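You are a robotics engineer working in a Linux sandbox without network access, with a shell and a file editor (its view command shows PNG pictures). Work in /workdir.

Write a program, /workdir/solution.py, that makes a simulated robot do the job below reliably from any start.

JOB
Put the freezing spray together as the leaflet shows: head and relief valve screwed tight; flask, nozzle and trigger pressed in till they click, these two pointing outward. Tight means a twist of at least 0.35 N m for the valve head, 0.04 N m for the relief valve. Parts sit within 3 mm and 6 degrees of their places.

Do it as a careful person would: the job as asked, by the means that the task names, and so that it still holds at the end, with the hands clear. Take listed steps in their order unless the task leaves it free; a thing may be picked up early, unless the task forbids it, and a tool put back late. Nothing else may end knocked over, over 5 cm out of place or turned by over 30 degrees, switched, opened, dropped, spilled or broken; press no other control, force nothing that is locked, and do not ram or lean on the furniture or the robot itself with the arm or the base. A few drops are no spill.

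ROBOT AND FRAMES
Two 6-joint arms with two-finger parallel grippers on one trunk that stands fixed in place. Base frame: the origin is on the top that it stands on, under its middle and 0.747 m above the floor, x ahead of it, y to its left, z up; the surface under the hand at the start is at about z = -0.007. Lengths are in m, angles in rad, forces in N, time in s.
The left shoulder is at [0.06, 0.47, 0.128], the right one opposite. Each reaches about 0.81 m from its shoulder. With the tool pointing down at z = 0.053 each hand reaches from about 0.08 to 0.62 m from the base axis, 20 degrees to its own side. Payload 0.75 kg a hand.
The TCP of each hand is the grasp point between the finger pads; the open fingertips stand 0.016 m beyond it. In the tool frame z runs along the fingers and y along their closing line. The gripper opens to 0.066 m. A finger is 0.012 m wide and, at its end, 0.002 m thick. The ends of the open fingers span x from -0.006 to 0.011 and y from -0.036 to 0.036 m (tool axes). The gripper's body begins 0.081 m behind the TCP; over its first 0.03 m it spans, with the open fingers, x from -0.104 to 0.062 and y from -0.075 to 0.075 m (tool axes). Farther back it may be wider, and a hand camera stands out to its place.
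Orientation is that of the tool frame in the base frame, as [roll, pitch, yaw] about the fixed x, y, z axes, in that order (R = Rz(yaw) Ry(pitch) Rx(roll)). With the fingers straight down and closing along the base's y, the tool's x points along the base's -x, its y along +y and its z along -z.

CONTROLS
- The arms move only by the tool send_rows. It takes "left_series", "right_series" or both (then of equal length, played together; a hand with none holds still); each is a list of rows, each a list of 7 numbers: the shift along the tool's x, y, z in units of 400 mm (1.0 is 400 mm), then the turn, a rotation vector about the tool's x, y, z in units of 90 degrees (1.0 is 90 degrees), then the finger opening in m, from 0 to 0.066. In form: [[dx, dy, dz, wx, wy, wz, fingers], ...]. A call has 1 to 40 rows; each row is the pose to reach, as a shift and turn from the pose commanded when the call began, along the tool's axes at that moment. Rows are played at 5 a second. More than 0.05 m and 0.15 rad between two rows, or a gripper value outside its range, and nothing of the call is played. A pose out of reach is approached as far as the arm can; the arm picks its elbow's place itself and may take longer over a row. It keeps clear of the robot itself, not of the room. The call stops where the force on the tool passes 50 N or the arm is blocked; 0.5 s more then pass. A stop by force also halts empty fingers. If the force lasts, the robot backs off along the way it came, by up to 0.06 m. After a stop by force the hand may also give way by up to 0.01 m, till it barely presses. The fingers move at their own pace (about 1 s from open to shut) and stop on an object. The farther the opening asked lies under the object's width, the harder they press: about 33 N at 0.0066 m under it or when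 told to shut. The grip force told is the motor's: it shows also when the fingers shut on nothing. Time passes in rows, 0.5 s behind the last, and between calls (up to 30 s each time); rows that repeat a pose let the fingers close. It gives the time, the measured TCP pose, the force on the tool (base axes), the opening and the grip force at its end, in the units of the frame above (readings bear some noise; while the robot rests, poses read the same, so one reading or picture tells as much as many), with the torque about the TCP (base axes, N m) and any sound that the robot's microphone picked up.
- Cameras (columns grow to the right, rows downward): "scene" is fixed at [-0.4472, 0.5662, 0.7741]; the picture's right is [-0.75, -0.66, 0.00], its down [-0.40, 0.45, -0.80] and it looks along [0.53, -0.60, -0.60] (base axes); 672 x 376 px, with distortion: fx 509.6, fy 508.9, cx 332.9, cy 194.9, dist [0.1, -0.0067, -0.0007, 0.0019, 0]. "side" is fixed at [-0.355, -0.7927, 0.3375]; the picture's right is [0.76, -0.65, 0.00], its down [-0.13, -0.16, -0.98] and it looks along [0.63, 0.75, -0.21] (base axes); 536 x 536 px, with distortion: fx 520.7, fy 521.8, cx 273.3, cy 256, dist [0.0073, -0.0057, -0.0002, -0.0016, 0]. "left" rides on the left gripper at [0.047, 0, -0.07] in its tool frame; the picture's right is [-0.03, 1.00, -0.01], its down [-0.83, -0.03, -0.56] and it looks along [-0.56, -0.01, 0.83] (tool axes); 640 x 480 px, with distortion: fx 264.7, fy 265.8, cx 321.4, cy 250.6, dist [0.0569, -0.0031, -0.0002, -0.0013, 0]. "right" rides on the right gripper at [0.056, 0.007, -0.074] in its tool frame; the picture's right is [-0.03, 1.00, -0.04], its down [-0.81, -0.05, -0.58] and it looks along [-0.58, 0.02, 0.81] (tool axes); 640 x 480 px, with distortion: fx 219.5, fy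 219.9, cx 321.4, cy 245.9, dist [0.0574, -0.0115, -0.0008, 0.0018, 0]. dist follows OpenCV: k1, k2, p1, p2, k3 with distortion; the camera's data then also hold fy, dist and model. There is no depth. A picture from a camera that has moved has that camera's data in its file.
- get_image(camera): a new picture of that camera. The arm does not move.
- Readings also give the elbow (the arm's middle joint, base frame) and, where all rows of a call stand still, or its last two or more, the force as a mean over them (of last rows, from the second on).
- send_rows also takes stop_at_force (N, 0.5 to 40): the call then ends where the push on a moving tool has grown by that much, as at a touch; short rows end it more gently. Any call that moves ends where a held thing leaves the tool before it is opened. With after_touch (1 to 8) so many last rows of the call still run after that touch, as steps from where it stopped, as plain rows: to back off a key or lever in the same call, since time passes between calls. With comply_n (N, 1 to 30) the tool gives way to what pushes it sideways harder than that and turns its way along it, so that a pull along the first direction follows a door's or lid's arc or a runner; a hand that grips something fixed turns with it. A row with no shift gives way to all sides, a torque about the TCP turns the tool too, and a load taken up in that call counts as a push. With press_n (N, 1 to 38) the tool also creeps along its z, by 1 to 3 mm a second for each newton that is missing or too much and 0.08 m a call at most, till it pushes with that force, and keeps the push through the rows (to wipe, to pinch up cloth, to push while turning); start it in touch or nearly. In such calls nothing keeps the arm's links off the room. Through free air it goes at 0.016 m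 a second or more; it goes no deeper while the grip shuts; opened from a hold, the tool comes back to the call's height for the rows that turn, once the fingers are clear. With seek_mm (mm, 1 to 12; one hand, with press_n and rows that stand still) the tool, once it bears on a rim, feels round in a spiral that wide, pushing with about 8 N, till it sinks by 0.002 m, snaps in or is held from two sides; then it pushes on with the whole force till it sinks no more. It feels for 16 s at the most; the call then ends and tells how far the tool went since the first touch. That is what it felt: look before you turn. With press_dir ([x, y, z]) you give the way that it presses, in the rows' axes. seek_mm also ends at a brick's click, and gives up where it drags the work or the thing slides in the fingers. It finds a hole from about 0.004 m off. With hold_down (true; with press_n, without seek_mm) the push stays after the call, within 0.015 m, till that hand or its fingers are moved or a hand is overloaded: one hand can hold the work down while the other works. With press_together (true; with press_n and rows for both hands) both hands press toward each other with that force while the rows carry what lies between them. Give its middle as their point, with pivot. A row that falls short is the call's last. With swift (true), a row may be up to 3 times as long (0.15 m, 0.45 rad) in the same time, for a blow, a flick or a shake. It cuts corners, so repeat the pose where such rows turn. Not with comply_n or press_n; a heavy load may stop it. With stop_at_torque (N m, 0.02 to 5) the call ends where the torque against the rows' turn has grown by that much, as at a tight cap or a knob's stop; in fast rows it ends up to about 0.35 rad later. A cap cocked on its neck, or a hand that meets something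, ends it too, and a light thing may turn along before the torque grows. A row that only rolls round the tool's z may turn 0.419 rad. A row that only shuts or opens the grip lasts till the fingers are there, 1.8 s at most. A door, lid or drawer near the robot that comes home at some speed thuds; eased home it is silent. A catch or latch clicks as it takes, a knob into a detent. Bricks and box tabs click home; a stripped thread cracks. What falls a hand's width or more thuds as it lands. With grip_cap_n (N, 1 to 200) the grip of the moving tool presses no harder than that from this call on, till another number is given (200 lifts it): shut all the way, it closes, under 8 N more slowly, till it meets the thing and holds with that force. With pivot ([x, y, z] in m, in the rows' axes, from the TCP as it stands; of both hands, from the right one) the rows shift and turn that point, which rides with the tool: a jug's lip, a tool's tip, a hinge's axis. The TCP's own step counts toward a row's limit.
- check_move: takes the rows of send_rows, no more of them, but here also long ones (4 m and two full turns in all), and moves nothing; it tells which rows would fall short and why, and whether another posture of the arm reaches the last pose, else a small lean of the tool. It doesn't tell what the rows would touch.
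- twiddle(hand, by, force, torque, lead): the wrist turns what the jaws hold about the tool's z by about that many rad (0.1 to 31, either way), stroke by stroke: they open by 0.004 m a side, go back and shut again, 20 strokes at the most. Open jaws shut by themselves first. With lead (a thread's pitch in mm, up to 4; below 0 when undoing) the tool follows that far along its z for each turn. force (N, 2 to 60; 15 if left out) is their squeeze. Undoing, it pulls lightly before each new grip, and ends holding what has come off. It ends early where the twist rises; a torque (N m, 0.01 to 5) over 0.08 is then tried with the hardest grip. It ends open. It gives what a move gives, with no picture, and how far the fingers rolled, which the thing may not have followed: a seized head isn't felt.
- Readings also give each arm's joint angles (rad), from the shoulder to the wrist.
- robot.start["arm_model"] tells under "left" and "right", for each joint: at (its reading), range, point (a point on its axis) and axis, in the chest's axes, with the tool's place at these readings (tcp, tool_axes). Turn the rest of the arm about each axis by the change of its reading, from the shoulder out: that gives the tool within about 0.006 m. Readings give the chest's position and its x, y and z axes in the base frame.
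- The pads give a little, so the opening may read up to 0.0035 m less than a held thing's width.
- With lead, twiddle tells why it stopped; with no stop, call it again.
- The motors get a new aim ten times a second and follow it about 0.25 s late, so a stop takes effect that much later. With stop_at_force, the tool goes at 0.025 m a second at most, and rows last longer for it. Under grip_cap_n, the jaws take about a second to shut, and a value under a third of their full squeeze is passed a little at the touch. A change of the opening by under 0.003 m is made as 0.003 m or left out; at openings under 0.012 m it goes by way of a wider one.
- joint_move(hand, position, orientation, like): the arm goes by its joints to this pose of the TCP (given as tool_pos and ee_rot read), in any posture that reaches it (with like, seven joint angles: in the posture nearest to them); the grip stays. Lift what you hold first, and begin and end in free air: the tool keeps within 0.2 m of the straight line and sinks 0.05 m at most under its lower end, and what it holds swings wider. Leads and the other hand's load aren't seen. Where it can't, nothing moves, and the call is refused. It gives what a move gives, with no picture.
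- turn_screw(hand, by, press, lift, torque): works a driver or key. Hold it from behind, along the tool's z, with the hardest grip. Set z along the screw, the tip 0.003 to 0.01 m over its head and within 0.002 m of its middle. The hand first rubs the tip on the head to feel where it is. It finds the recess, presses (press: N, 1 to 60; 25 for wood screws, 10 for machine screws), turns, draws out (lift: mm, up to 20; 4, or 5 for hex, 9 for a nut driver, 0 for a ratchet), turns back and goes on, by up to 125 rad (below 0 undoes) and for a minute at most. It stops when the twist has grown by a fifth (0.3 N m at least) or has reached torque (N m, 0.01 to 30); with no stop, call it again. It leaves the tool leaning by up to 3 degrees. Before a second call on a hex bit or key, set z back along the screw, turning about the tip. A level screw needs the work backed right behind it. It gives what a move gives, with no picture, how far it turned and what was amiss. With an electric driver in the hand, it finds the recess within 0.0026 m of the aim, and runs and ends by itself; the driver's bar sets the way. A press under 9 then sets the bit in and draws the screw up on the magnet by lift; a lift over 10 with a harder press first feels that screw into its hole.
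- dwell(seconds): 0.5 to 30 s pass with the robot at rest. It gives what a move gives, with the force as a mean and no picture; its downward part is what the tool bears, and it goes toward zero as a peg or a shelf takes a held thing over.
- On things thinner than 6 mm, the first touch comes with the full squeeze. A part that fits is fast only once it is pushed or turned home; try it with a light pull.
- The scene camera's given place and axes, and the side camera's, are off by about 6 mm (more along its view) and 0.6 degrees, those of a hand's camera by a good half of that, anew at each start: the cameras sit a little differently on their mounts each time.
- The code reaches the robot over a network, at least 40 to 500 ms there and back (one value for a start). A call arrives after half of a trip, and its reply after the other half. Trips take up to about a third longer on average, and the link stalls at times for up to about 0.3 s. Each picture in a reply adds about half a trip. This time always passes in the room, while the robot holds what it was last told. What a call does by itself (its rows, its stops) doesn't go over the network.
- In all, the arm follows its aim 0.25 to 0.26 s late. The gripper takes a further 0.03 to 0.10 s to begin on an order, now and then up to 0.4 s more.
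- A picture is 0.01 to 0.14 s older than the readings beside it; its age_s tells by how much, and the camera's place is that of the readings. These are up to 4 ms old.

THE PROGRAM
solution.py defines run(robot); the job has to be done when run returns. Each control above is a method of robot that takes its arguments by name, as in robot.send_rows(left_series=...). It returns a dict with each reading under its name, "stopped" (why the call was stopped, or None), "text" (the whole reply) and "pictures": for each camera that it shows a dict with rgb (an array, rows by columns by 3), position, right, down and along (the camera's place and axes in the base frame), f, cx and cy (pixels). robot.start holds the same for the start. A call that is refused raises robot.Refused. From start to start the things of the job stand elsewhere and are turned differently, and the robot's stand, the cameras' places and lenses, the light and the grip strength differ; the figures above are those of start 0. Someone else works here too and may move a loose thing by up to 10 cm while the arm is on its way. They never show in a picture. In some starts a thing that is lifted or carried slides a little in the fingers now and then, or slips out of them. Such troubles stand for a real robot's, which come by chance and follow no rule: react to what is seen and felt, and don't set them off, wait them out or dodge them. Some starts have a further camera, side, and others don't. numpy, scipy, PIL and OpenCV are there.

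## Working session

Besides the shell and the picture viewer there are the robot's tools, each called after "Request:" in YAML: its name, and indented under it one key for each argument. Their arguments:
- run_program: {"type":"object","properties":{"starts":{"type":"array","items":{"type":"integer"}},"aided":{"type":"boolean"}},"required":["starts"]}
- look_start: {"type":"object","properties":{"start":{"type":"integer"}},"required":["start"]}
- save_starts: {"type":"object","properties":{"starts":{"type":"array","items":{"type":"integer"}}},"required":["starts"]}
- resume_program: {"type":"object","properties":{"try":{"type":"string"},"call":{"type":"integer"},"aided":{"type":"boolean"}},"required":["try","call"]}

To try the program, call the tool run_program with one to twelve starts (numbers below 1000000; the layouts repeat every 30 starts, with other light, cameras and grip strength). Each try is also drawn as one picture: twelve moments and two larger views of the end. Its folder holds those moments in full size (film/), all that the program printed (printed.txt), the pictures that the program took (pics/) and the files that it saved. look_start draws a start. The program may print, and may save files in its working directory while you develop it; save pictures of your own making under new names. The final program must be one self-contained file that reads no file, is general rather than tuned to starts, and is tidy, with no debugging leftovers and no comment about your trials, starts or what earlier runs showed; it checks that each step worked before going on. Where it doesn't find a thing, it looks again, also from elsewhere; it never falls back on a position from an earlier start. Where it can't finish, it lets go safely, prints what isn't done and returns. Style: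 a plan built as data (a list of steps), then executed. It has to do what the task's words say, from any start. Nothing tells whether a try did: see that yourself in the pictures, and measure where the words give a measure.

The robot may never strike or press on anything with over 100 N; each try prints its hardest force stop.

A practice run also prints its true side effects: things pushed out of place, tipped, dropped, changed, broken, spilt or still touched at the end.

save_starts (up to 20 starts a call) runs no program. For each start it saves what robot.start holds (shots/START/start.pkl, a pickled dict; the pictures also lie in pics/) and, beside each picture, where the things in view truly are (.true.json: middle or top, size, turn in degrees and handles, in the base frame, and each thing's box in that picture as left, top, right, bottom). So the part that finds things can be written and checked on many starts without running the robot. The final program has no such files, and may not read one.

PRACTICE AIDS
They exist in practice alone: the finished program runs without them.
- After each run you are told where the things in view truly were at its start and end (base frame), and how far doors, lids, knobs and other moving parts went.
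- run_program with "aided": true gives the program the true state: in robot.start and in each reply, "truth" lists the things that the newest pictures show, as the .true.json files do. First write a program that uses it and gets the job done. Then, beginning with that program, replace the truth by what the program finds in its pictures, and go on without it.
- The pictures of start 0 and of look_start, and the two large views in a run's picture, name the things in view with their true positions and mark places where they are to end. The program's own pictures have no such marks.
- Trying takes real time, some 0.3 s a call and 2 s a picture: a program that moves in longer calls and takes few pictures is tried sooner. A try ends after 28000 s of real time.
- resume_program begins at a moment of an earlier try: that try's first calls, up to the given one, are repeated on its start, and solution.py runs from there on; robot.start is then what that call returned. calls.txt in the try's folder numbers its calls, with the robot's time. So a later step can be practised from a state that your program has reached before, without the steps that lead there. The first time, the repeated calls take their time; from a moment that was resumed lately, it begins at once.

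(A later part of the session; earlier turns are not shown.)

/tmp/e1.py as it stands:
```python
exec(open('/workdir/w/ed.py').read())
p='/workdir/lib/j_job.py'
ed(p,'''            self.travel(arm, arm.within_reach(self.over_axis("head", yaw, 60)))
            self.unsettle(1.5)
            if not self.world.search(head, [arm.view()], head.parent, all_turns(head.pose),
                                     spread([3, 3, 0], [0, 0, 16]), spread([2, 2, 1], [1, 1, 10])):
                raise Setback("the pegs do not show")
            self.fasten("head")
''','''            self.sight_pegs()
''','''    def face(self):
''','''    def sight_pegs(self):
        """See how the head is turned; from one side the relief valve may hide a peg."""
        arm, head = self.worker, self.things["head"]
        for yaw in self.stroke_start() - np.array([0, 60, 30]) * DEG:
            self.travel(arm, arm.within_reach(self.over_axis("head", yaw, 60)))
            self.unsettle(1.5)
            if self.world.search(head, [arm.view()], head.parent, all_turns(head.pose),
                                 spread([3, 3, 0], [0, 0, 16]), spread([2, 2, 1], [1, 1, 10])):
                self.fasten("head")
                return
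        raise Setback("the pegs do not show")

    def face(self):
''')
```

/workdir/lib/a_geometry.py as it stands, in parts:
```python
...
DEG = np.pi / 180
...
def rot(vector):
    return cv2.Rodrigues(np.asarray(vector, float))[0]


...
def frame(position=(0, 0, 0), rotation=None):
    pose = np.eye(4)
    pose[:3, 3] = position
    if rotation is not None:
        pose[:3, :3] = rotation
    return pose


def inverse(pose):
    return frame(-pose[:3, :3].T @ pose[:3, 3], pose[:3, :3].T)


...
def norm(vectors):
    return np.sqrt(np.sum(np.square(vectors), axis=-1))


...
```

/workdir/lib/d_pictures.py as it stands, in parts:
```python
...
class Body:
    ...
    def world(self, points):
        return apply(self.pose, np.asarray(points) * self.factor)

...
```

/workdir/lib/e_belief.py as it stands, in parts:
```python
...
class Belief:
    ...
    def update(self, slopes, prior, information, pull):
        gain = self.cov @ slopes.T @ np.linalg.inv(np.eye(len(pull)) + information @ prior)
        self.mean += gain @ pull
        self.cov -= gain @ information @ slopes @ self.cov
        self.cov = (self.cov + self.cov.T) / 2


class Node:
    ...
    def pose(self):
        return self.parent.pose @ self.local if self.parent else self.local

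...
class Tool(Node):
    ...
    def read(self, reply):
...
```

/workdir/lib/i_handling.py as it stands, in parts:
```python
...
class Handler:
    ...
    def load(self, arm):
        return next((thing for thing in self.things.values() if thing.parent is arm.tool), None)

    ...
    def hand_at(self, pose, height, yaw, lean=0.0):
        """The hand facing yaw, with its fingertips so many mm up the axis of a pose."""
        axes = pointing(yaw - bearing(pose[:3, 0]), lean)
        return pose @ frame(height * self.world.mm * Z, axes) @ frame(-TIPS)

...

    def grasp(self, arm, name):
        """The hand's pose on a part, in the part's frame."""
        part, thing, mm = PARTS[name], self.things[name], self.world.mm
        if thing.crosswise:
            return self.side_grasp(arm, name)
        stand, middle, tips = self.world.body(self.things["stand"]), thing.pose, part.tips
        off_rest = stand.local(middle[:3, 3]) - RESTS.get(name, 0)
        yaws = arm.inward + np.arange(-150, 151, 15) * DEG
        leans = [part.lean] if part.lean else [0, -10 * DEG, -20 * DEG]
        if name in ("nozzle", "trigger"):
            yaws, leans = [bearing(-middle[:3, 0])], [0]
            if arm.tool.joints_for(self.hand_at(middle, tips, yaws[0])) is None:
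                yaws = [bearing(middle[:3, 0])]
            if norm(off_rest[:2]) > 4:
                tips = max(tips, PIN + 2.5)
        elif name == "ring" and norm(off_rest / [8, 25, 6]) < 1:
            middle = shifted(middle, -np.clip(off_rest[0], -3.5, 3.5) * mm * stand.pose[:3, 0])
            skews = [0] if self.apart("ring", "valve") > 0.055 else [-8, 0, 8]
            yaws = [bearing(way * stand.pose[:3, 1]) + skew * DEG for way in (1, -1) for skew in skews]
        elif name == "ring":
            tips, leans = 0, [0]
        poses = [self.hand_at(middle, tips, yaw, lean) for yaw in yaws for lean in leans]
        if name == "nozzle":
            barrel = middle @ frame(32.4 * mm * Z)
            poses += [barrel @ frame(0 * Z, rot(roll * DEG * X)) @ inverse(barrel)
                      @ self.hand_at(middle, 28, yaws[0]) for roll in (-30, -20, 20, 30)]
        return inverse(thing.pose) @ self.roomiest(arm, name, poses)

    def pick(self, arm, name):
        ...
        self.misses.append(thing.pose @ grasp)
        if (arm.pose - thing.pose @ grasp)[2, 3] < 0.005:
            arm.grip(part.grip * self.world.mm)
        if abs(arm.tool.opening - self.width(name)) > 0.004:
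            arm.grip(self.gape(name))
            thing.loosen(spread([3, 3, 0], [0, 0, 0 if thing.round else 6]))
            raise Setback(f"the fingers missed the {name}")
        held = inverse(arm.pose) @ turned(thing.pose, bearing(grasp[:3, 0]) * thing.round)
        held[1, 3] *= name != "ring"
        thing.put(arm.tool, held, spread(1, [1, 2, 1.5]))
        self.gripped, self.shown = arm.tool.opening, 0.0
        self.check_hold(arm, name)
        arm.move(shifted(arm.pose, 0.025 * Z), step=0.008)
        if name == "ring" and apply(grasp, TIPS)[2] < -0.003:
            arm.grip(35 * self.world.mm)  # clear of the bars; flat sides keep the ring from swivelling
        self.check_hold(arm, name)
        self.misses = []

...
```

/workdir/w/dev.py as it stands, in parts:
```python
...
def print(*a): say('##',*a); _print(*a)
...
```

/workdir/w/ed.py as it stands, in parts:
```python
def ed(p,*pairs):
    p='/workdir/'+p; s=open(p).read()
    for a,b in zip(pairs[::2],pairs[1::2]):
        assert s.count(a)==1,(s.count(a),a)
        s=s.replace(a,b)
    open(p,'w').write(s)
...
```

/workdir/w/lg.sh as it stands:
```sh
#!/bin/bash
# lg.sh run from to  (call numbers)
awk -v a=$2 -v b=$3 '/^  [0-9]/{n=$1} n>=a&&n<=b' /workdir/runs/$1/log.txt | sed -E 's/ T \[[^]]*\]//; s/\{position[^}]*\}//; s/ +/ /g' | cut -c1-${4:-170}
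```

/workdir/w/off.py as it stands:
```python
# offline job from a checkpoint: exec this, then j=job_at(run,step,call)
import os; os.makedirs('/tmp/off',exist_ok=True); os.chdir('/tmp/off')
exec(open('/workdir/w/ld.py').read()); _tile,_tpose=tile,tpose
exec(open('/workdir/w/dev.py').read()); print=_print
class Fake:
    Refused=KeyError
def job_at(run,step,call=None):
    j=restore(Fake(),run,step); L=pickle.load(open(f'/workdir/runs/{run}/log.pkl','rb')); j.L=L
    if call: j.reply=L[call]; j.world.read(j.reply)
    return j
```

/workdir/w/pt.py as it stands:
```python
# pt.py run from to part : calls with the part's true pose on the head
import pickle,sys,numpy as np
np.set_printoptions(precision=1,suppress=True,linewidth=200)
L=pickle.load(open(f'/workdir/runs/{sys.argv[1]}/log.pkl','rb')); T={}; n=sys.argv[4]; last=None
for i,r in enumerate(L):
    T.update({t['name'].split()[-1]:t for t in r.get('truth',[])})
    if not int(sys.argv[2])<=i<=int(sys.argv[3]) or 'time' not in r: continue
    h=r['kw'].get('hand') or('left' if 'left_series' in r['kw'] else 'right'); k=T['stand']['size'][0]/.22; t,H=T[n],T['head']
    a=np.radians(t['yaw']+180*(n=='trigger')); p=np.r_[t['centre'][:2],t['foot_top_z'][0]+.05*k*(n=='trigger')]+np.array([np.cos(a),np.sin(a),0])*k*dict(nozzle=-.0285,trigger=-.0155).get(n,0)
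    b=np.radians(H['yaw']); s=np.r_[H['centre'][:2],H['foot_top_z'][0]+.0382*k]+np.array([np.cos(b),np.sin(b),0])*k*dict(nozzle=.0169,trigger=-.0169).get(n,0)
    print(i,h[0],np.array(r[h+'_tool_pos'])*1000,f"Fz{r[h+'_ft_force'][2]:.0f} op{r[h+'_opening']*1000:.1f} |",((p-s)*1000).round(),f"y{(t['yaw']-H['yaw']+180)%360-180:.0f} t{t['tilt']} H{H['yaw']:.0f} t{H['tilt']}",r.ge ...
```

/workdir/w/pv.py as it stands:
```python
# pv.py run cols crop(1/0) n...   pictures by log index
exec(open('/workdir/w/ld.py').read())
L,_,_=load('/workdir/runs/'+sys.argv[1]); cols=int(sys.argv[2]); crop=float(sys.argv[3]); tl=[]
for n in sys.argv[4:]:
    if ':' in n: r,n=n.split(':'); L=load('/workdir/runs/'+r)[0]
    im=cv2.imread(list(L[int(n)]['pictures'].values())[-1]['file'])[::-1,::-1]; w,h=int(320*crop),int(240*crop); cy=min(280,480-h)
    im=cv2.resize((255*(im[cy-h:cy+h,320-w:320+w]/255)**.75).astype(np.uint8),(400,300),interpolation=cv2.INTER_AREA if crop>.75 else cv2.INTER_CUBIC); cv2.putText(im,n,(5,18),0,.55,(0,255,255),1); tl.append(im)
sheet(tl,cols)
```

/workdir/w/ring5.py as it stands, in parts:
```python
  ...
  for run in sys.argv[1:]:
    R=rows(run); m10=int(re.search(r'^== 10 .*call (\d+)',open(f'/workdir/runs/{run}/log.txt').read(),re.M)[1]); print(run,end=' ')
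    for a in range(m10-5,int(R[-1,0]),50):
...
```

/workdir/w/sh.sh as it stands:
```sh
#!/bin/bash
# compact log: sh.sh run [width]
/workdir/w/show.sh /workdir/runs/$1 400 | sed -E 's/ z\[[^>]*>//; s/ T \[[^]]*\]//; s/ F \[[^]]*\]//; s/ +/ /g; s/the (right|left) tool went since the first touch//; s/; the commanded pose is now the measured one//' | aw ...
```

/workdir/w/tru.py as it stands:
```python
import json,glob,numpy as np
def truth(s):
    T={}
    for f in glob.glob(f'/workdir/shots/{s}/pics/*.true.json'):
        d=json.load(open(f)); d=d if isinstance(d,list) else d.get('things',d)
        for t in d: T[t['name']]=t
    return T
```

```bash
cd /workdir && export OMP_NUM_THREADS=1 OPENBLAS_NUM_THREADS=1; sed -i "s#p='/workdir/lib#p='lib#" /tmp/e1.py; python /tmp/e1.py; cat w/ed.py; python w/ring2.py 081 2>&1 | tail -10 | cut -c1-150; w/lg.sh 081_start161 613 660 130 | grep -v "fit .* \(foot\|sleeve\|flask\|ring\|stand\|trigger\|valve\|head\|tube\)" | head -60; python w/pt.py 081_start161 613 660 nozzle | cut -c1-150 | awk 'NR%3==0' | head -20
```

```text
def ed(p,*pairs):
    p='/workdir/'+p; s=open(p).read()
    for a,b in zip(pairs[::2],pairs[1::2]):
        assert s.count(a)==1,(s.count(a),a)
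        s=s.replace(a,b)
    open(p,'w').write(s)
def meth(p,name,new):
    """replace a whole method"""
    import re
    p='/workdir/'+p; s=open(p).read(); assert s.count(f'    def {name}(')==1,name
    i=s.index(f'    def {name}('); m=re.compile(r'\n\n+(?=    [d@#]|[^ \n])').search(s,i); j=m.start()+1 if m else len(s)
    open(p,'w').write(s[:i]+new.strip('\n')+'\n'+s[j:] if new else s[:i]+s[j+1:])
081_start160 k0.97 z115.6 1.4@-6 r22.3 | z112.0 0.8@-3 r22.1 | z110.4 1.1@-34 r22.1 | z109.1 1.7@-19 r22.3 | z109.2 2.2@-84 r22.3
081_start161 k0.95 z114.6 2.0@85 r22.2 | z111.5 1.5@73 r22.1 | z110.0 1.6@73 r22.2 | z109.1 1.3@-70 r22.6 | z109.1 1.8@-39 r22.5
081_start164 k0.98 z115.5 1.7@8 r22.1 | z111.6 1.5@-2 r22.2 | z110.0 1.3@1 r22.2 | z109.4 2.4@-18 r22.7 | z108.7 2.0@-94 r22.7
081_start166 k0.95 z114.5 2.3@-26 r22.3 | z111.7 2.3@-29 r22.1 | z110.2 2.0@-37 r22.2 | z109.2 2.2@-46 r22.2 | z108.8 1.4@-86 r21.3
081_start173 k0.93 z115.5 1.3@167 r22.3 | z111.3 1.7@-171 r22.1 | z109.9 2.0@-160 r22.1 | z109.3 2.1@-140 r22.2 | z108.7 2.2@154 r22.1
081_start176 k0.96 z113.6 1.6@-31 r22.0 | z111.6 2.0@-31 r22.2 | z110.2 1.6@-40 r22.2 | z109.3 1.7@-42 r22.2 | z108.6 1.9@-91 r22.0
 614 t924.8 {right: 30} [ 43.9 -337.6 140.5] F [-3.9, 11.5, -0.8] op65.9 g0.1
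 fit 615r nozzle sup0.89 seen0.91 len417 m2.3 [-2. -2.1 -1.3 -0. -0.6 -0.8]
 616 t926.8 {right: 4} [ 42. -339.7 99.9] F [0.8, 0.8, 7.5] op20.7 g0.1
 fit 617r nozzle sup0.81 seen0.85 len462 m1.0 [-0. 0.4 0.6 0.4 -0.2 -0. ]
 618 t928.6 {right: 3} [ 42.1 -339.6 91.5] F [1.3, 1.1, 5.3] op20.7 g0.2
 619 t929.6 {right: 2} [ 41.3 -339. 92.5] F [-4.6, 9.3, -0.3] op20.7 g0.0
 620 t930.7 {right: 2} [ 41.2 -338.7 93. ] F [-3.0, 9.1, -3.6] op20.7 g0.0
 621 t932.4 {right: 5} [ 41.8 -339.7 70.7] F [-2.2, -0.1, 6.5] op20.7 g0.1
 fit 622r nozzle sup0.83 seen0.76 len517 m0.9 [ 0.3 0. 0.5 0. -0.3 0. ]
 623 t934.1 {right: 2} [ 41.5 -338.6 67.8] F [0.2, -1.2, 4.6] op20.7 g0.1
 624 t935.1 {right: 2} [ 41.2 -338.2 68.7] F [-6.1, 8.1, -3.3] op20.7 g0.1
 625 t936.6 {right: 4} [ 41.1 -338.3 68.8] F [-0.6, 0.1, 0.9] op4.4 g33.0
 fit 626r nozzle sup0.64 seen0.64 len490 m4.0 [ 0.2 -0.2 0.8 3.1 -2.3 7.1]
 fit 626r nozzle sup0.64 seen0.64 len490 m4.0 [ 0.2 -0.2 0.8 3.1 -2.3 7.1]
 627 t939.1 {right: 6} [ 41.6 -338.9 92. ] F [-0.5, 0.8, -9.5] op4.4 g32.8
 fit 628r nozzle sup0.69 seen0.66 len495 m1.4 [ 1. 1.1 -0.1 1.7 -1.1 1.2]
 fit 628r nozzle sup0.69 seen0.66 len495 m1.4 [ 1. 1.1 -0.1 1.7 -1.1 1.2]
in hand nozzle swing 144 [-0.8 -3.4 3.1] [-5.9 28.8] op -0.8
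 629 t941.2 {right: 4} [ 42.1 -339.5 105.8] F [0.2, 1.5, -11.0] op4.4 g32.9
 630 t950.1 {right: 40} [ 98.2 -82.7 212.7] F [-0.2, -10.8, -5.2] op4.4 g32.7
 631 t951.1 {right: 2} [ 98.5 -81.9 213.5] F [-0.3, -11.5, -7.5] op4.4 g33.0
 fit 632r nozzle sup0.67 seen0.67 len495 m0.9 [-0.1 -0.1 -0.1 -0.1 0.2 -0.4]
 fit 632r nozzle sup0.67 seen0.67 len495 m0.9 [-0.1 -0.1 -0.1 -0.1 0.2 -0.4]
 633 t955.6 {right: 11} [108.2 -28.7 230.7] F [-1.2, -13.0, -7.0] op4.4 g33.2
 fit 634r nozzle sup0.72 seen0.68 len503 m0.7 [-0.3 -0.3 0.1 -0.2 0.4 -0.1]
 fit 634r nozzle sup0.72 seen0.68 len503 m0.7 [-0.3 -0.3 0.1 -0.2 0.4 -0.1]
 635 t958.3 {right: 4} [108.7 -27.8 208.7] F [-1.2, 0.7, 6.7] op4.4 g33.4
 636 t959.4 {right: 2} [109.8 -27.3 207.1] F [0.2, -7.7, -0.5] op4.4 g32.7
 fit 637r nozzle sup0.77 seen0.68 len500 m0.7 [-0.5 0.2 -0.1 0.2 0.7 0.2]
 fit 637r nozzle sup0.77 seen0.68 len500 m0.7 [-0.5 0.2 -0.1 0.2 0.7 0.2]
 638 t961.9 {right: 2} [110. -27.5 202.8] F [-0.9, -10.9, -4.0] op4.4 g33.7
 639 t962.9 {right: 2} [110.1 -25.9 203. ] F [0.7, -2.9, 3.4] op4.4 g33.2
 640 t964.0 {right: 2} [109.2 -26.3 202.7] F [-1.0, -4.7, -1.4] op4.4 g32.7
 641 t965.1 {right: 2} [109.2 -26.3 202.7] F [-0.7, -5.1, 0.3] op4.4 g32.9
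 642 t966.2 {right: 2} [109.9 -27.2 201.1] F [-1.5, -13.1, -6.0] op4.4 g32.8
 643 t967.3 {right: 2} [110. -26.8 201.4] F [0.1, -3.7, -4.2] op4.4 g33.1
 644 t968.4 {right: 2} [110.3 -26.8 201.4] F [1.6, 0.5, -2.6] op4.4 g33.2
 645 t969.5 {right: 2} [109.2 -26.5 201.5] F [-0.1, 1.0, -0.6] op4.4 g32.8
 646 t970.5 {right: 2} [109.8 -26.3 200.9] F [3.0, 16.7, 2.7] op4.4 g33.4
 647 t971.6 {right: 2} [109.3 -26.9 195.8] F [-0.6, 1.5, 7.9] op4.4 g33.0
 648 t972.7 {right: 2} [109.3 -25.8 193.7] F [0.1, -1.4, 5.7] op4.4 g33.0
 649 t973.8 {right: 2} [109.3 -26.1 192.2] F [1.7, 1.7, 5.2] op4.4 g32.8
 650 t974.9 {right: 2} [109.3 -26. 190.9] F [-0.2, 2.2, 7.1] op4.4 g33.4
 651 t976.0 {right: 2} [109.3 -25.8 189.9] F [-0.1, 0.7, 7.0] op4.4 g33.0
 652 t977.1 {right: 2} [109.3 -26.1 189.1] F [-0.5, 1.6, 6.5] op4.4 g33.0
 653 t978.1 {right: 2} [109.4 -25.4 188.6] F [0.0, 6.0, 13.3] op4.4 g32.8
sink left 0.3 False
 654 t979.4 {right: 3} [109.5 -26.1 188.3] F [-0.5, -0.6, 13.0] op4.4 g33.0
 655 t980.7 {right: 3} [110.5 -27.5 187.2] F [1.0, 2.5, 16.4] op4.4 g32.9
 656 t982.0 {right: 3} [108.6 -33.1 172. ] F [-0.6, 2.2, 7.8] op4.6 g33.2
 657 t983.3 {right: 3} [108.3 -33. 171.9] F [1.6, -1.4, 4.0] op4.6 g32.7
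 658 t984.8 {right: 4} [107.5 -32.9 172. ] F [0.4, 5.0, 0.7] op20.5 g0.1
 659 t986.7 {right: 6} [108.2 -33. 216.5] F [-0.1, 1.4, -9.0] op20.5 g0.2
 660 t995.0 {right: 38} [113.4 -18. 213.4] F [-1.5, -19.5, -9.0] op20.5 g0.0
 fit 661r nozzle sup0.13 seen0.80 len455 m1.2 [-0. -0.4 -1.5 0.3 -0.1 -4.1]
yaw -0.4 nozzle[ 37.7 -31.3 -172.5]y70t30
618 r [  42.1 -339.6   91.5] Fz5 op20.7 | [ -62. -322. -117.] y-142 t2 H-164 t0 
621 r [  41.8 -339.7   70.7] Fz6 op20.7 | [ -62. -322. -117.] y-142 t2 H-164 t0 
625 r [  41.1 -338.3   68.8] Fz1 op4.4 | [ -55. -323. -121.] y-131 t29 H-164 t0 
630 r [ 98.2 -82.7 212.7] Fz-5 op4.4 | [-16. -50.  23.] y1 t27 H-164 t0 
635 r [108.7 -27.8 208.7] Fz7 op4.4 | [-5.  4. 19.] y1 t27 H-164 t0 
639 r [110.1 -25.9 203. ] Fz3 op4.4 | [-4.  6. 13.] y1 t26 H-164 t0 
642 r [109.9 -27.2 201.1] Fz-6 op4.4 | [-4.  4. 11.] y1 t26 H-164 t0 
645 r [109.2 -26.5 201.5] Fz-1 op4.4 | [-5.  5. 11.] y1 t26 H-164 t0 
648 r [109.3 -25.8 193.7] Fz6 op4.4 | [-4.  6.  3.] y1 t26 H-164 t0 
651 r [109.3 -25.8 189.9] Fz7 op4.4 | [-4.  6. -0.] y1 t26 H-164 t0 
654 r [109.5 -26.1 188.3] Fz13 op4.4 | [-3.  6. -1.] y4 t29 H-167 t0 
657 r [108.3 -33.  171.9] Fz4 op4.6 | [-4.  6. -5.] y-8 t79 H-162 t0 
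660 r [113.4 -18.  213.4] Fz-9 op20.5 | [ -45.   19. -172.] y70 t30 H-163 t0 
```

```bash
cd /workdir && grep -H "in hand nozzle" runs/0[5-9]*/log.txt | sed 's/runs\///; s/\/log.txt//; s/  */ /g' | cut -c1-110; grep -n "in hand" w/dev.py | cut -c1-330; sed -n '/^class Node/,/^class Linkage/p' lib/e_belief.py
```

```text
057_start20:in hand nozzle swing 2 [-0.3 -0. -0.3] [ 0.4 -0.6] op -0.9
077_start16:in hand nozzle swing -14 [ 0.3 -0. 0.7] [-0.2 0.2] op -0.7
077_start17:in hand nozzle swing 1 [-0.2 0. -0.6] [-0. -0.6] op -0.8
077_start22:in hand nozzle swing -16 [ 0.3 -0. 0.8] [-0.6 -0.3] op -0.5
077_start23:in hand nozzle swing -99 [0.4 0. 0.6] [-0.7 -0.2] op -0.7
077_start7:in hand nozzle swing 2 [ 1.1 0. -0.2] [0.6 0.1] op -0.7
078_start130:in hand nozzle swing -61 [ 0.3 -0.1 1.1] [0.3 0.9] op -0.7
078_start131:in hand nozzle swing 142 [-3.9 -3.8 3.7] [-6.2 29.2] op -0.9
078_start132:in hand nozzle swing 27 [-0.1 0. -0.6] [ 0.3 -0.2] op -0.6
078_start133:in hand nozzle swing 41 [ 0.3 0.1 -0.3] [-0.1 -0.4] op -0.7
078_start135:in hand nozzle swing -17 [ 0.5 0.1 -0.4] [0. 0.5] op -0.7
078_start138:in hand nozzle swing 0 [ 0.2 -0.1 0.5] [-0.1 -0.3] op -0.8
081_start161:in hand nozzle swing 144 [-0.8 -3.4 3.1] [-5.9 28.8] op -0.8
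081_start164:in hand nozzle swing -23 [-0.6 -0.1 -0.2] [0.2 0.4] op -0.7
081_start164:in hand nozzle swing -2 [-37.6 -9. -11.9] [-0.4 57.3] op -1.1
081_start166:in hand nozzle swing -14 [ 0.7 -0.1 1. ] [0.3 0.2] op -0.8
081_start173:in hand nozzle swing -100 [ 0.1 -0.1 -0.3] [-0.9 0.4] op -0.8
66:_wrap(Handler,'pick',after=lambda r,j,a,n:say('in hand',n,f'swing {a.swing(a.pose)/DEG:.0f}',(j.world.body(j.things[n],j.things[n].local).world(PARTS[n].tips*Z)-TIPS)*1000,j.things[n].local[:2,2]/DEG,f'op {a.tool.opening*1000-PARTS[n].width*j.world.scale:.1f}'))
class Node:
    """An uncertain frame that rides on another one, or on the base frame."""

    def __init__(self, belief, parent=None, nominal=np.eye(4), sigmas=np.zeros(6)):
        self.belief, self.slots = belief, belief.add(sigmas)
        self.parent, self.nominal = parent, nominal

    def put(self, parent, nominal, sigmas):
        self.parent, self.nominal = parent, nominal
        self.belief.fade(self.slots, 0, sigmas)

    def loosen(self, sigmas, pivot=None):
        """Allow that the frame has moved, and turned about its origin or a point of its parent."""
        ways = carried(np.diag(sigmas), 0 * Z if pivot is None else self.local[:3, 3] - pivot)
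        self.belief.cov[np.ix_(self.slots, self.slots)] += ways @ ways.T

    def tie(self, local, sigmas):
        """Take it as known, to within these sigmas, that the frame lies here on its parent."""
        slopes, information = self.local_slopes(), np.diag(sigmas ** -2.0)
        self.belief.update(slopes, slopes @ self.belief.cov @ slopes.T, information,
                           information @ twist_between(self.local, local))

    @property
    def local(self):
        return nudged(self.nominal, self.belief.mean[self.slots])

    @property
    def pose(self):
        return self.parent.pose @ self.local if self.parent else self.local

    def local_slopes(self):
        return np.eye(len(self.belief.mean))[self.slots]

    def slopes(self):
        """This frame's twist for each unit of each correction."""
        if not self.parent:
            return self.local_slopes()
        turn = self.parent.pose[:3, :3]
        return (carried(self.parent.slopes(), turn @ self.local[:3, 3])
                + np.kron(np.eye(2), turn) @ self.local_slopes())


JOINTS = [0, 1, 3, 4, 5, 6]


class Linkage:
```

```bash
cd /workdir && export OMP_NUM_THREADS=1 OPENBLAS_NUM_THREADS=1; cat > /tmp/e2.py <<'E'
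exec(open('/workdir/w/ed.py').read())
p='lib/i_handling.py'
ed(p,'''        if name == "nozzle":
            barrel = middle @ frame(32.4 * mm * Z)
            poses += [barrel @ frame(0 * Z, rot(roll * DEG * X)) @ inverse(barrel)
                      @ self.hand_at(middle, 28, yaws[0]) for roll in (-30, -20, 20, 30)]
''','''        if name == "nozzle" and norm(off_rest[:2]) > 4:
            poses += [self.hand_at(pose, 28, yaws[0]) for pose in self.rolled(middle)]
''','''    def grasp(self, arm, name):
''','''    def rolled(self, pose):
        """Poses into which leaning fingers can roll the nozzle about its barrel."""
        barrel = frame(32.4 * self.world.mm * Z)
        return [pose @ barrel @ frame(0 * Z, rot(roll * DEG * X)) @ inverse(barrel)
                for roll in (-30, -20, 20, 30)]

    def grasp(self, arm, name):
''','''        held[1, 3] *= name != "ring"
''','''        held[1, 3] *= name != "ring"
        if name == "nozzle" and not thing.crosswise:
            held = min([held, *self.rolled(held)], key=lambda pose: abs(pose[1, 2]))
''')
E
python /tmp/e2.py; w/sh.sh 081_start157 200 | awk '/^== 4/{f=1} f' | head -24
```

```text
== 4 lay_ring call 143 real 410 k 0.933
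in hand ring swing 83 [ 0.6 -0.2 0.4] [18.5 -0.4] op -3.5
 177 t316.6 {left: 18} [101.7 26. 169.2] op66.0 g0.0 heard: thud
seen ring[ 0. 0. -0.]t0 / ring[ -46.3 59.8 -106.4]y-113t0 {'ring'}
search ring 1 False [108.7 -63.4 100.5] 10 <ring [0.07, -0.134, -0.002] yNone tNone z0.0>
## Setback (lay the seal ring round the neck): the ring is not where it was
== None recover call 183 real 529 k 0.932
search ring 1 False [ 0. 0. 97.7] 100 <ring [0.07, -0.134, -0.002] yNone tNone z0.0>
search ring 1 True [ 70.3 -127. -2.6] 0 <ring [0.07, -0.134, -0.002] yNone tNone z0.0>
== 4 lay_ring call 187 real 534 k 0.932
sink left 7.4 False
## Setback (lay the seal ring round the neck): the fingers missed the ring
== None recover call 199 real 558 k 0.932
== 4 lay_ring call 202 real 562 k 0.932
sink left 7.3 False
## Setback (lay the seal ring round the neck): the fingers missed the ring
== None recover call 215 real 583 k 0.932
== 4 lay_ring call 218 real 588 k 0.932
sink left 7.1 False
## Setback (lay the seal ring round the neck): the fingers missed the ring
== None recover call 229 real 606 k 0.932
== None give_up call 232 real 610 k 0.932
## Not done: lay the seal ring round the neck; hang the dip tube into the flask; set the valve head on the neck; hold the spray steady; screw the valve head tight; see that the head has not squeezed t
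## 234 calls, 612 s, cpu 73 s
```

```bash
cd /workdir && export OMP_NUM_THREADS=1 OPENBLAS_NUM_THREADS=1; cat w/tr.py | head -12; python w/tr.py 081_start157 150 178 ring flask | cut -c1-150 | awk 'NR>6'; w/lg.sh 081_start157 150 199 130 | grep "fit.* ring" | uniq;  w/lg.sh 081_start157 188 199 130 | grep -v "fit"
```

```text
# tr.py run from to names... : truth trace
import pickle,sys,numpy as np
NAMES=dict(foot='spray foot',flask='spray flask',sleeve='insulating sleeve',ring='seal ring',tube='dip tube',head='valve head',valve='relief valve',nozzle='spray nozzle',trigger='spray trigger',stand='spray parts stand')
L=pickle.load(open(f'/workdir/runs/{sys.argv[1]}/log.pkl','rb')); last=None
for i in range(int(sys.argv[2]),min(int(sys.argv[3]),len(L))):
    r=L[i]; T={t['name']:t for t in r.get('truth',[])}
    s=' '.join(f"{n}{[round(c*1000) for c in T[NAMES[n]]['centre']]}y{T[NAMES[n]].get('yaw')}t{T[NAMES[n]].get('tilt')}" for n in sys.argv[4:] if NAMES[n] in T)
    if s and s!=last: print(i,r.get('time'),r['call'][:4],s)
    last=s or last
161 289.0 send ring[106, -48, 141]yNonetNone flask[107, -68, 64]y113.0t0
163 292.2 send ring[105, -51, 136]yNonetNone flask[107, -68, 64]y113.0t0
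164 293.5 send ring[105, -66, 135]yNonetNone flask[107, -68, 64]y113.0t0
165 294.8 send ring[105, -69, 135]yNonetNone flask[107, -68, 64]y113.0t0
168 299.1 send ring[106, -69, 134]yNonetNone flask[107, -68, 64]y113.0t0
170 301.8 send ring[106, -67, 133]yNonetNone flask[107, -68, 64]y113.0t0
171 303.1 send ring[107, -68, 135]yNonetNone flask[107, -68, 64]y113.0t0
172 304.4 send ring[106, -69, 134]yNonetNone flask[107, -68, 64]y113.0t0
173 306.3 send ring[107, -66, 124]yNonetNone flask[107, -68, 64]y113.0t0
174 308.2 send ring[107, -86, 134]yNonetNone flask[107, -67, 64]y113.0t1
175 310.1 send ring[87, -101, 100]yNonetNone flask[107, -68, 64]y113.0t0
176 312.1 send ring[92, -92, 125]yNonetNone flask[107, -68, 64]y113.0t0
177 316.6 send ring[70, -134, -2]yNonetNone flask[107, -68, 64]y113.0t0
 fit 151l ring sup0.93 seen0.76 len508 m0.6 [ 0. -0.3 -0.3 -0.1 0.1 -0. ]
 fit 154l ring sup0.66 seen0.72 len477 m1.7 [-0.5 -0.2 0.7 -1.2 -3.1 -1.2]
 fit 154l ring sup0.77 seen0.86 len577 m1.0 [-0.4 -0.2 1.1 0.5 0.8 -0.2]
 fit 154l ring sup0.67 seen1.00 len679 m4.7 [-0.7 -0.4 4.6 1.7 7.2 -0.1]
 fit 154l ring sup0.25 seen0.72 len486 m1.4 [0.6 1.3 0.1 0.2 0.5 0.5]
 fit 154l ring sup0.77 seen0.86 len577 m1.0 [-0.4 -0.2 1.1 0.5 0.8 -0.2]
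 fit 157l ring sup0.29 seen0.90 len588 m1.3 [-0.7 -0. 0.3 -0.4 -1.5 -0.2]
 fit 157l ring sup0.52 seen0.92 len593 m1.7 [-0.6 0. -1. -0.5 -1.7 -0.7]
 fit 157l ring sup0.69 seen0.94 len608 m0.8 [-0.1 -0. -0.6 0.3 0.3 0.1]
 fit 157l ring sup0.57 seen1.00 len666 m1.9 [-0.2 -0.1 1. 0.9 3.1 0.2]
 fit 157l ring sup0.69 seen0.94 len608 m0.8 [-0.1 -0. -0.6 0.3 0.3 0.1]
 fit 159l ring sup0.29 seen0.90 len577 m0.7 [ 0. 0.1 0.3 -0. 1. -0.1]
 fit 159l ring sup0.55 seen0.92 len588 m1.5 [ 0.3 0. -0.3 0.1 1.5 -0.7]
 fit 159l ring sup0.65 seen0.94 len608 m0.7 [ 0.1 0. -0.1 -0.3 -0.3 -0.3]
 fit 159l ring sup0.55 seen1.00 len663 m2.4 [ 0.2 0. 1.2 0.4 -4.1 0. ]
 fit 159l ring sup0.65 seen0.94 len608 m0.7 [ 0.1 0. -0.1 -0.3 -0.3 -0.3]
 fit 162l ring sup0.27 seen0.90 len578 m0.8 [ 0.1 0.1 0.4 -0.1 1.2 -0. ]
 fit 162l ring sup0.52 seen0.92 len588 m1.4 [ 0.3 -0. -0.3 0. 2.1 -0.5]
 fit 162l ring sup0.67 seen0.94 len608 m0.5 [ 0.1 -0. -0.2 -0.3 0.4 -0.2]
 fit 162l ring sup0.57 seen1.00 len663 m2.0 [-0.1 0. 1.2 0.4 -3.2 -0.2]
 fit 162l ring sup0.67 seen0.94 len608 m0.5 [ 0.1 -0. -0.2 -0.3 0.4 -0.2]
 fit 166l ring sup0.30 seen0.90 len579 m0.9 [ 0.1 0.1 0.6 -0.1 1. -0. ]
 fit 166l ring sup0.55 seen0.92 len595 m1.1 [ 0.2 -0. 0. -0.1 1.3 -0.5]
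 fit 166l ring sup0.68 seen0.94 len610 m0.8 [ 0. 0. 0.2 -0.4 0.4 -0.4]
 fit 166l ring sup0.60 seen1.00 len666 m2.8 [-0.1 0. 1.9 0.6 -4.4 -0.1]
 fit 166l ring sup0.68 seen0.94 len610 m0.8 [ 0. 0. 0.2 -0.4 0.4 -0.4]
 fit 180l ring sup0.00 seen0.38 len113 m0.0 [0. 0. 0. 0. 0. 0.]
 fit 182l ring sup0.00 seen0.38 len116 m0.0 [0. 0. 0. 0. 0. 0.]
 fit 190r ring sup0.94 seen1.00 len353 m0.4 [-0.1 -0.3 -0.1 0.1 -0.1 0. ]
 fit 192r ring sup0.94 seen1.00 len435 m0.7 [ 0.2 0.3 -0.3 0.1 -0.1 -0. ]
 fit 195r ring sup0.91 seen1.00 len526 m0.9 [-0. 0.3 -0.6 -0. -0.1 -0. ]
 188 t337.0 {left: 14} [170.6 375.8 221.8] F [6.9, -8.9, 6.8] op66.0 g0.0
 189 t340.8 {right: 14} [ 65.4 -126.5 86.1] F [0.4, -11.9, -0.1] op66.0 g0.1
 191 t344.0 {right: 5} [ 65.4 -126.8 44.8] F [0.3, 2.1, 6.1] op52.9 g0.1
 193 t346.2 {right: 3} [ 65.6 -125.4 37.5] F [-1.2, 1.0, 6.4] op52.9 g0.0
 194 t348.1 {right: 5} [ 65. -124.5 17.4] F [0.6, 4.2, 8.6] op52.9 g0.0
 196 t350.1 {right: 2} [ 65.4 -124.5 17.3] F [0.2, -4.9, 7.6] op52.9 g0.1
 197 t351.4 {right: 2} [ 65.8 -124.8 17.5] F [-2.0, -2.8, 8.5] op52.9 g0.1
 198 t352.7 {right: 2} [ 65.7 -124.7 17.5] F [1.1, 0.2, 11.4] op52.9 g0.0
sink left 7.4 False
 199 t354.4 {right: 4} [ 64.7 -124.3 17.4] F [1.3, 4.7, 0.2] op52.9 g0.0
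true
## Setback (lay the seal ring round the neck): the fingers missed the ring
== None recover call 199 real 558 k 0.932
```

```bash
cd /workdir && export OMP_NUM_THREADS=1 OPENBLAS_NUM_THREADS=1; w/lg.sh 081_start157 171 177 130 | grep -v "fit"; python - <<'E'
import pickle
L=pickle.load(open('/workdir/runs/081_start157/log.pkl','rb'))
print(L[198]['text'][:150]); print(L[198]['right_ee_rot'],L[172]['left_ee_rot'])
print([(t['name'],t['centre'],t.get('yaw')) for t in L[198]['truth']])
E
python w/pv.py 081_start157 3 1 166 190 195
```

```text
 171 t303.1 {left: 2} [103.1 -63.4 140.6] F [-0.6, -7.3, 1.5] op32.9 g0.6
 172 t304.4 {left: 2} [103. -63.7 139.8] F [-1.2, -22.2, 5.5] op32.9 g0.1
 173 t306.3 {left: 4} [103.2 -62.9 139.6] F [0.5, 18.0, -7.3] op46.0 g0.1
 174 t308.2 {left: 5} [104.5 -55.8 119.2] F [0.4, -35.6, 5.2] op46.2 g0.9
 175 t310.1 {left: 4} [104.1 -55.3 119.5] F [0.6, -14.6, -2.6] op66.0 g0.1
 176 t312.1 {left: 5} [104.7 -42.3 146.5] F [-0.8, -33.0, 3.7] op66.0 g0.1
 177 t316.6 {left: 18} [101.7 26. 169.2] F [2.6, -22.7, 4.2] op66.0 g0.0 heard: thud
time: 352.7
left_tool_pos: [0.1705, 0.3758, 0.2217]
left_ee_rot: [-3.109, -0.005, 1.478]
left_ft_force: [5.8, -7.8, 6.3]
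left_wrist_torque: [-0.2, -0.
[-3.135, 0.031, -1.812] [-3.051, -0.298, 0.082]
[('spray foot', [0.107, -0.068, 0.009], 110.0), ('insulating sleeve', [0.107, -0.069, 0.056], 149.0), ('seal ring', [0.07, -0.134, -0.002], None), ('dip tube', [0.094, 0.063, 0.057], 171.0), ('spray flask', [0.107, -0.068, 0.064], 113.0), ('valve head', [0.216, -0.256, 0.019], 126.0), ('relief valve', [0.146, 0.087, 0.019], -108.0), ('spray nozzle', [0.159, 0.191, 0.042], 92.0), ('spray trigger', [0.091, 0.189, 0.036], -86.0), ('spray parts stand', [0.13, 0.111, 0.045], 92.0), ('leaflet', [-0.222, -0.024, 0.132], 98.0)]
```

View /workdir/w/a.png

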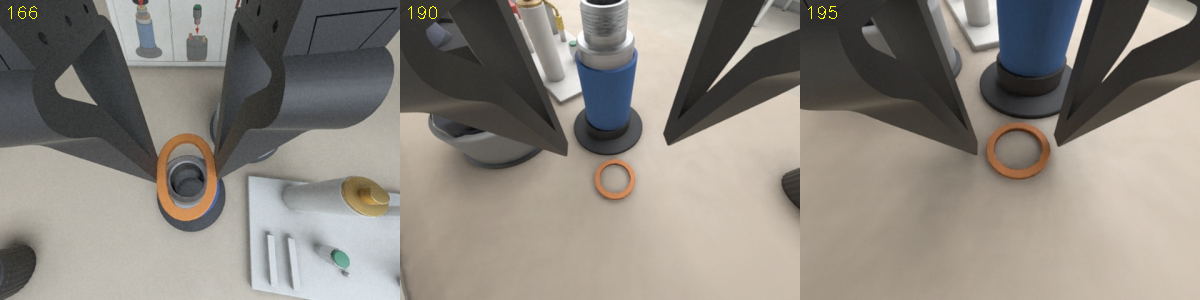

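```bash
cd /workdir && export OMP_NUM_THREADS=1 OPENBLAS_NUM_THREADS=1; python - <<'E'
import pickle,glob,re,collections
L=pickle.load(open('/workdir/runs/081_start157/log.pkl','rb'))
for i in (163,172,174,176): print(i,[l for l in L[i]['text'].split('\n') if not re.match(r'(left_|right_|time|chest|truth)',l)][:3],L[i]['left_tool_pos'],L[i]['left_joint angles'],L[i]['left_elbow'])
C=collections.Counter()
for f in glob.glob('/workdir/runs/0[78]*/log.pkl'):
    for r in pickle.load(open(f,'rb')):
        for l in r.get('text','').split('\n'):
            if not re.match(r'(left_|right_|time|chest|truth|heard)',l): C[re.sub(r'-?[\d.]+','N',l)[:260]]+=1
for k,v in C.most_common(14): print(v,k)
E
w/lg.sh 081_start157 158 171 130 | grep -v "fit"
```

```text
163 ["left joints allow a turn about the tool's z of: [0.175, -4.538]"] [0.102, -0.0457, 0.1418] [1.602, 0.703, 0.0, 0.826, -0.302, 1.737, -1.475] [0.052, 0.231, 0.3181]
172 ["left joints allow a turn about the tool's z of: [1.396, -4.538]"] [0.103, -0.0637, 0.1398] [1.595, 0.815, 0.0, 0.623, -0.295, 1.82, -1.506] [0.0541, 0.2108, 0.2897]
174 ["left joints allow a turn about the tool's z of: [0.349, -4.363]"] [0.1045, -0.0558, 0.1192] [1.599, 0.766, 0.0, 0.789, -0.307, 1.719, -1.466] [0.0529, 0.2188, 0.3032]
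176 ["left joints allow a turn about the tool's z of: [1.571, -4.538]"] [0.1047, -0.0423, 0.1465] [1.602, 0.703, 0.0, 0.813, -0.312, 1.765, -1.48] [0.0531, 0.2311, 0.3182]
6585 right joints allow a turn about the tool's z of: [N, N]
3255 left joints allow a turn about the tool's z of: [N, N]
2627 taken
61 stops so far: N, the hardest at N N
18 left hand out of reach, approached as far as the arm can: row N (row N: the arm would meet the robot's body; short by N m and N rad)
4 stopped in row N (right hand): the force on the tool passed its limit at N N (the readings are from after the stop); the commanded pose is now the measured one
3 stopped in row N (right hand): the held thing left the tool; the commanded pose is now the measured one
 158 t283.4 {left: 30} [108.1 -7.1 212.9] F [-1.2, -31.0, 8.8] op32.9 g0.7
 160 t286.6 {left: 3} [108.3 -3.1 217.1] F [-0.1, -29.2, 8.0] op32.9 g0.2
 161 t289.0 {left: 7} [102.3 -42.3 146.5] F [0.6, 25.1, -5.3] op32.9 g0.3
 163 t292.2 {left: 3} [102. -45.7 141.8] F [3.0, 29.4, -8.0] op32.9 g0.8
 164 t293.5 {left: 2} [101.3 -60.7 140.4] F [1.3, 33.6, -8.6] op32.9 g0.1
 165 t294.8 {left: 2} [101.5 -63.4 140.3] F [1.4, 35.2, -9.6] op32.9 g0.5
 167 t297.7 {left: 2} [101.2 -64.2 140.3] F [0.3, 1.1, -0.2] op32.9 g0.1
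 168 t299.1 {left: 2} [103.1 -64.2 140.1] F [-0.4, -20.1, 5.2] op32.9 g0.2
 169 t300.4 {left: 2} [103.1 -64.2 140.1] F [-0.6, -7.8, 0.8] op32.9 g0.5
 170 t301.8 {left: 2} [102.9 -61.7 138.8] F [0.2, 20.0, -7.7] op32.9 g0.8
 171 t303.1 {left: 2} [103.1 -63.4 140.6] F [-0.6, -7.3, 1.5] op32.9 g0.6
```

View /workdir/start0/pics/000_side.png

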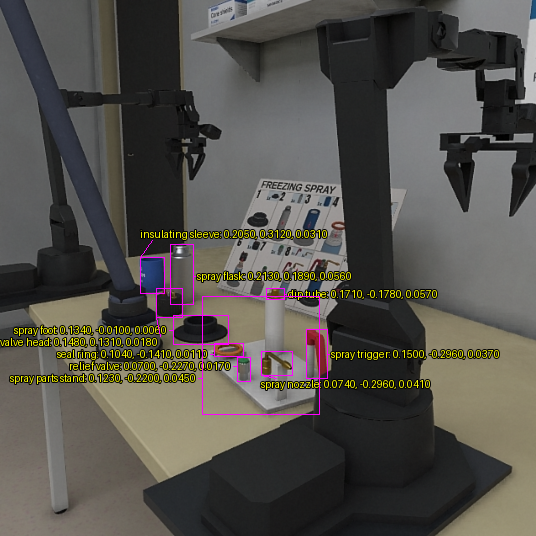

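```bash
cd /workdir && export OMP_NUM_THREADS=1 OPENBLAS_NUM_THREADS=1; cat w/plan30.py; python - <<'E'
import pickle,glob,numpy as np
for f in sorted(glob.glob('/workdir/runs/07[78]*/log.pkl')+glob.glob('/workdir/runs/081*/log.pkl')):
    L=pickle.load(open(f,'rb')); T={}
    for r in L[:140]:
        T.update({t['name']:t for t in r.get('truth',[])})
    c=np.array(T['spray foot']['centre'][:2]); s=np.sign(T['spray parts stand']['centre'][1])
    n=int(f.split('start')[1].split('/')[0])
    print(n%30,c,'W %.3f H %.3f'%(np.linalg.norm(c-[.06,.47*s]),np.linalg.norm(c-[.06,-.47*s])),end=' | ')
E
```

```text
exec(open('/workdir/w/off.py').read()); exec(open('/workdir/w/tru.py').read())
def setup(s):
    f=Fake(); f.start=pickle.load(open(f'/workdir/shots/{s}/start.pkl','rb')); j=Job(f); T=truth(s); w=j.world
    if not all(n in T for n in NAMES.values()): return None
    k=T['spray parts stand']['size'][0]/.22; w.belief.mean[w.size[0]]=np.log(k/.97); w.table.nominal=frame(T['spray parts stand']['foot_top_z'][0]*Z)
    for n,t in j.things.items(): t.put(w.table,inverse(w.table.pose)@_tpose(T,n,k),spread(1,1))
    side=j.things['stand'].pose[1,3]-j.things['flask'].pose[1,3]; j.holder,j.worker=sorted(j.arms,key=lambda a:a.sign*side)
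    return j
if __name__=='__main__':
  for s in map(int,sys.argv[1:]):
    j=setup(s); o=[]
    if not j: print(s,'-'); continue
    for n in PARTS:
        arm=j.worker if n in RESTS else j.holder; t=j.things[n]; t0=time.time(); p=t.pose@j.grasp(arm,n); R=j.world.relief(arm.tool,t)
        hand=apply(p,arm.tool.body(opening=j.gape(n)).shape.points*MM); lack=R.lack(hand[hand[:,2]>p[2,3]],0.002).max()
        lf=truth(s).get('leaflet'); gap=1
        if lf:
            q=apply(inverse(frame([*lf['centre'][:2],0],rot(Z*(lf['yaw']+90)*DEG))),hand); a,b,c=lf['size']; gap=np.maximum(abs(q[:,1])-a/2,-b/2*(1-q[:,2]/c)-q[:,0]).min()
        if gap<.04: o.append(f'{n} LEAF{gap*1000:.0f}')
        if arm.strain(p)>2.5 or lack>-.002 or n=='ring': o.append(f"j{arm.tool.joints_for(p)[5]/DEG:.0f} "+f"{n} s{arm.swing(p)/DEG:.0f} l{-p[2,0]/DEG:.0f} r{p[2,1]/DEG:.0f} c{arm.strain(p):.1f}"+(f' HIT{lack*1000:.0f}' if lack>-.002 else ''))
        t.parent=None
    print(s,*o,sep=' | ')
16 [0.129 0.107] W 0.581 H 0.369 | 17 [0.164 0.03 ] W 0.511 H 0.452 | 22 [0.121 0.034] W 0.508 H 0.440 | 23 [0.189 0.094] W 0.579 H 0.398 | 7 [ 0.154 -0.103] W 0.581 H 0.379 | 10 [ 0.123 -0.011] W 0.463 H 0.485 | 11 [ 0.125 -0.018] W 0.457 H 0.492 | 12 [0.12  0.038] W 0.512 H 0.436 | 13 [ 0.116 -0.011] W 0.462 H 0.484 | 14 [ 0.12  -0.012] W 0.462 H 0.486 | 15 [0.184 0.006] W 0.492 H 0.480 | 18 [ 0.14  -0.007] W 0.470 H 0.484 | 21 [0.12  0.026] W 0.500 H 0.448 | 7 [ 0.107 -0.068] W 0.540 H 0.405 | 10 [ 0.127 -0.012] W 0.463 H 0.487 | 11 [ 0.124 -0.015] W 0.459 H 0.489 | 14 [0.153 0.013] W 0.492 H 0.466 | 16 [ 0.108 -0.002] W 0.470 H 0.474 | 21 [0.114 0.026] W 0.499 H 0.447 | 23 [0.123 0.031] W 0.505 H 0.443 | 26 [ 0.125 -0.016] W 0.459 H 0.490 | 
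```

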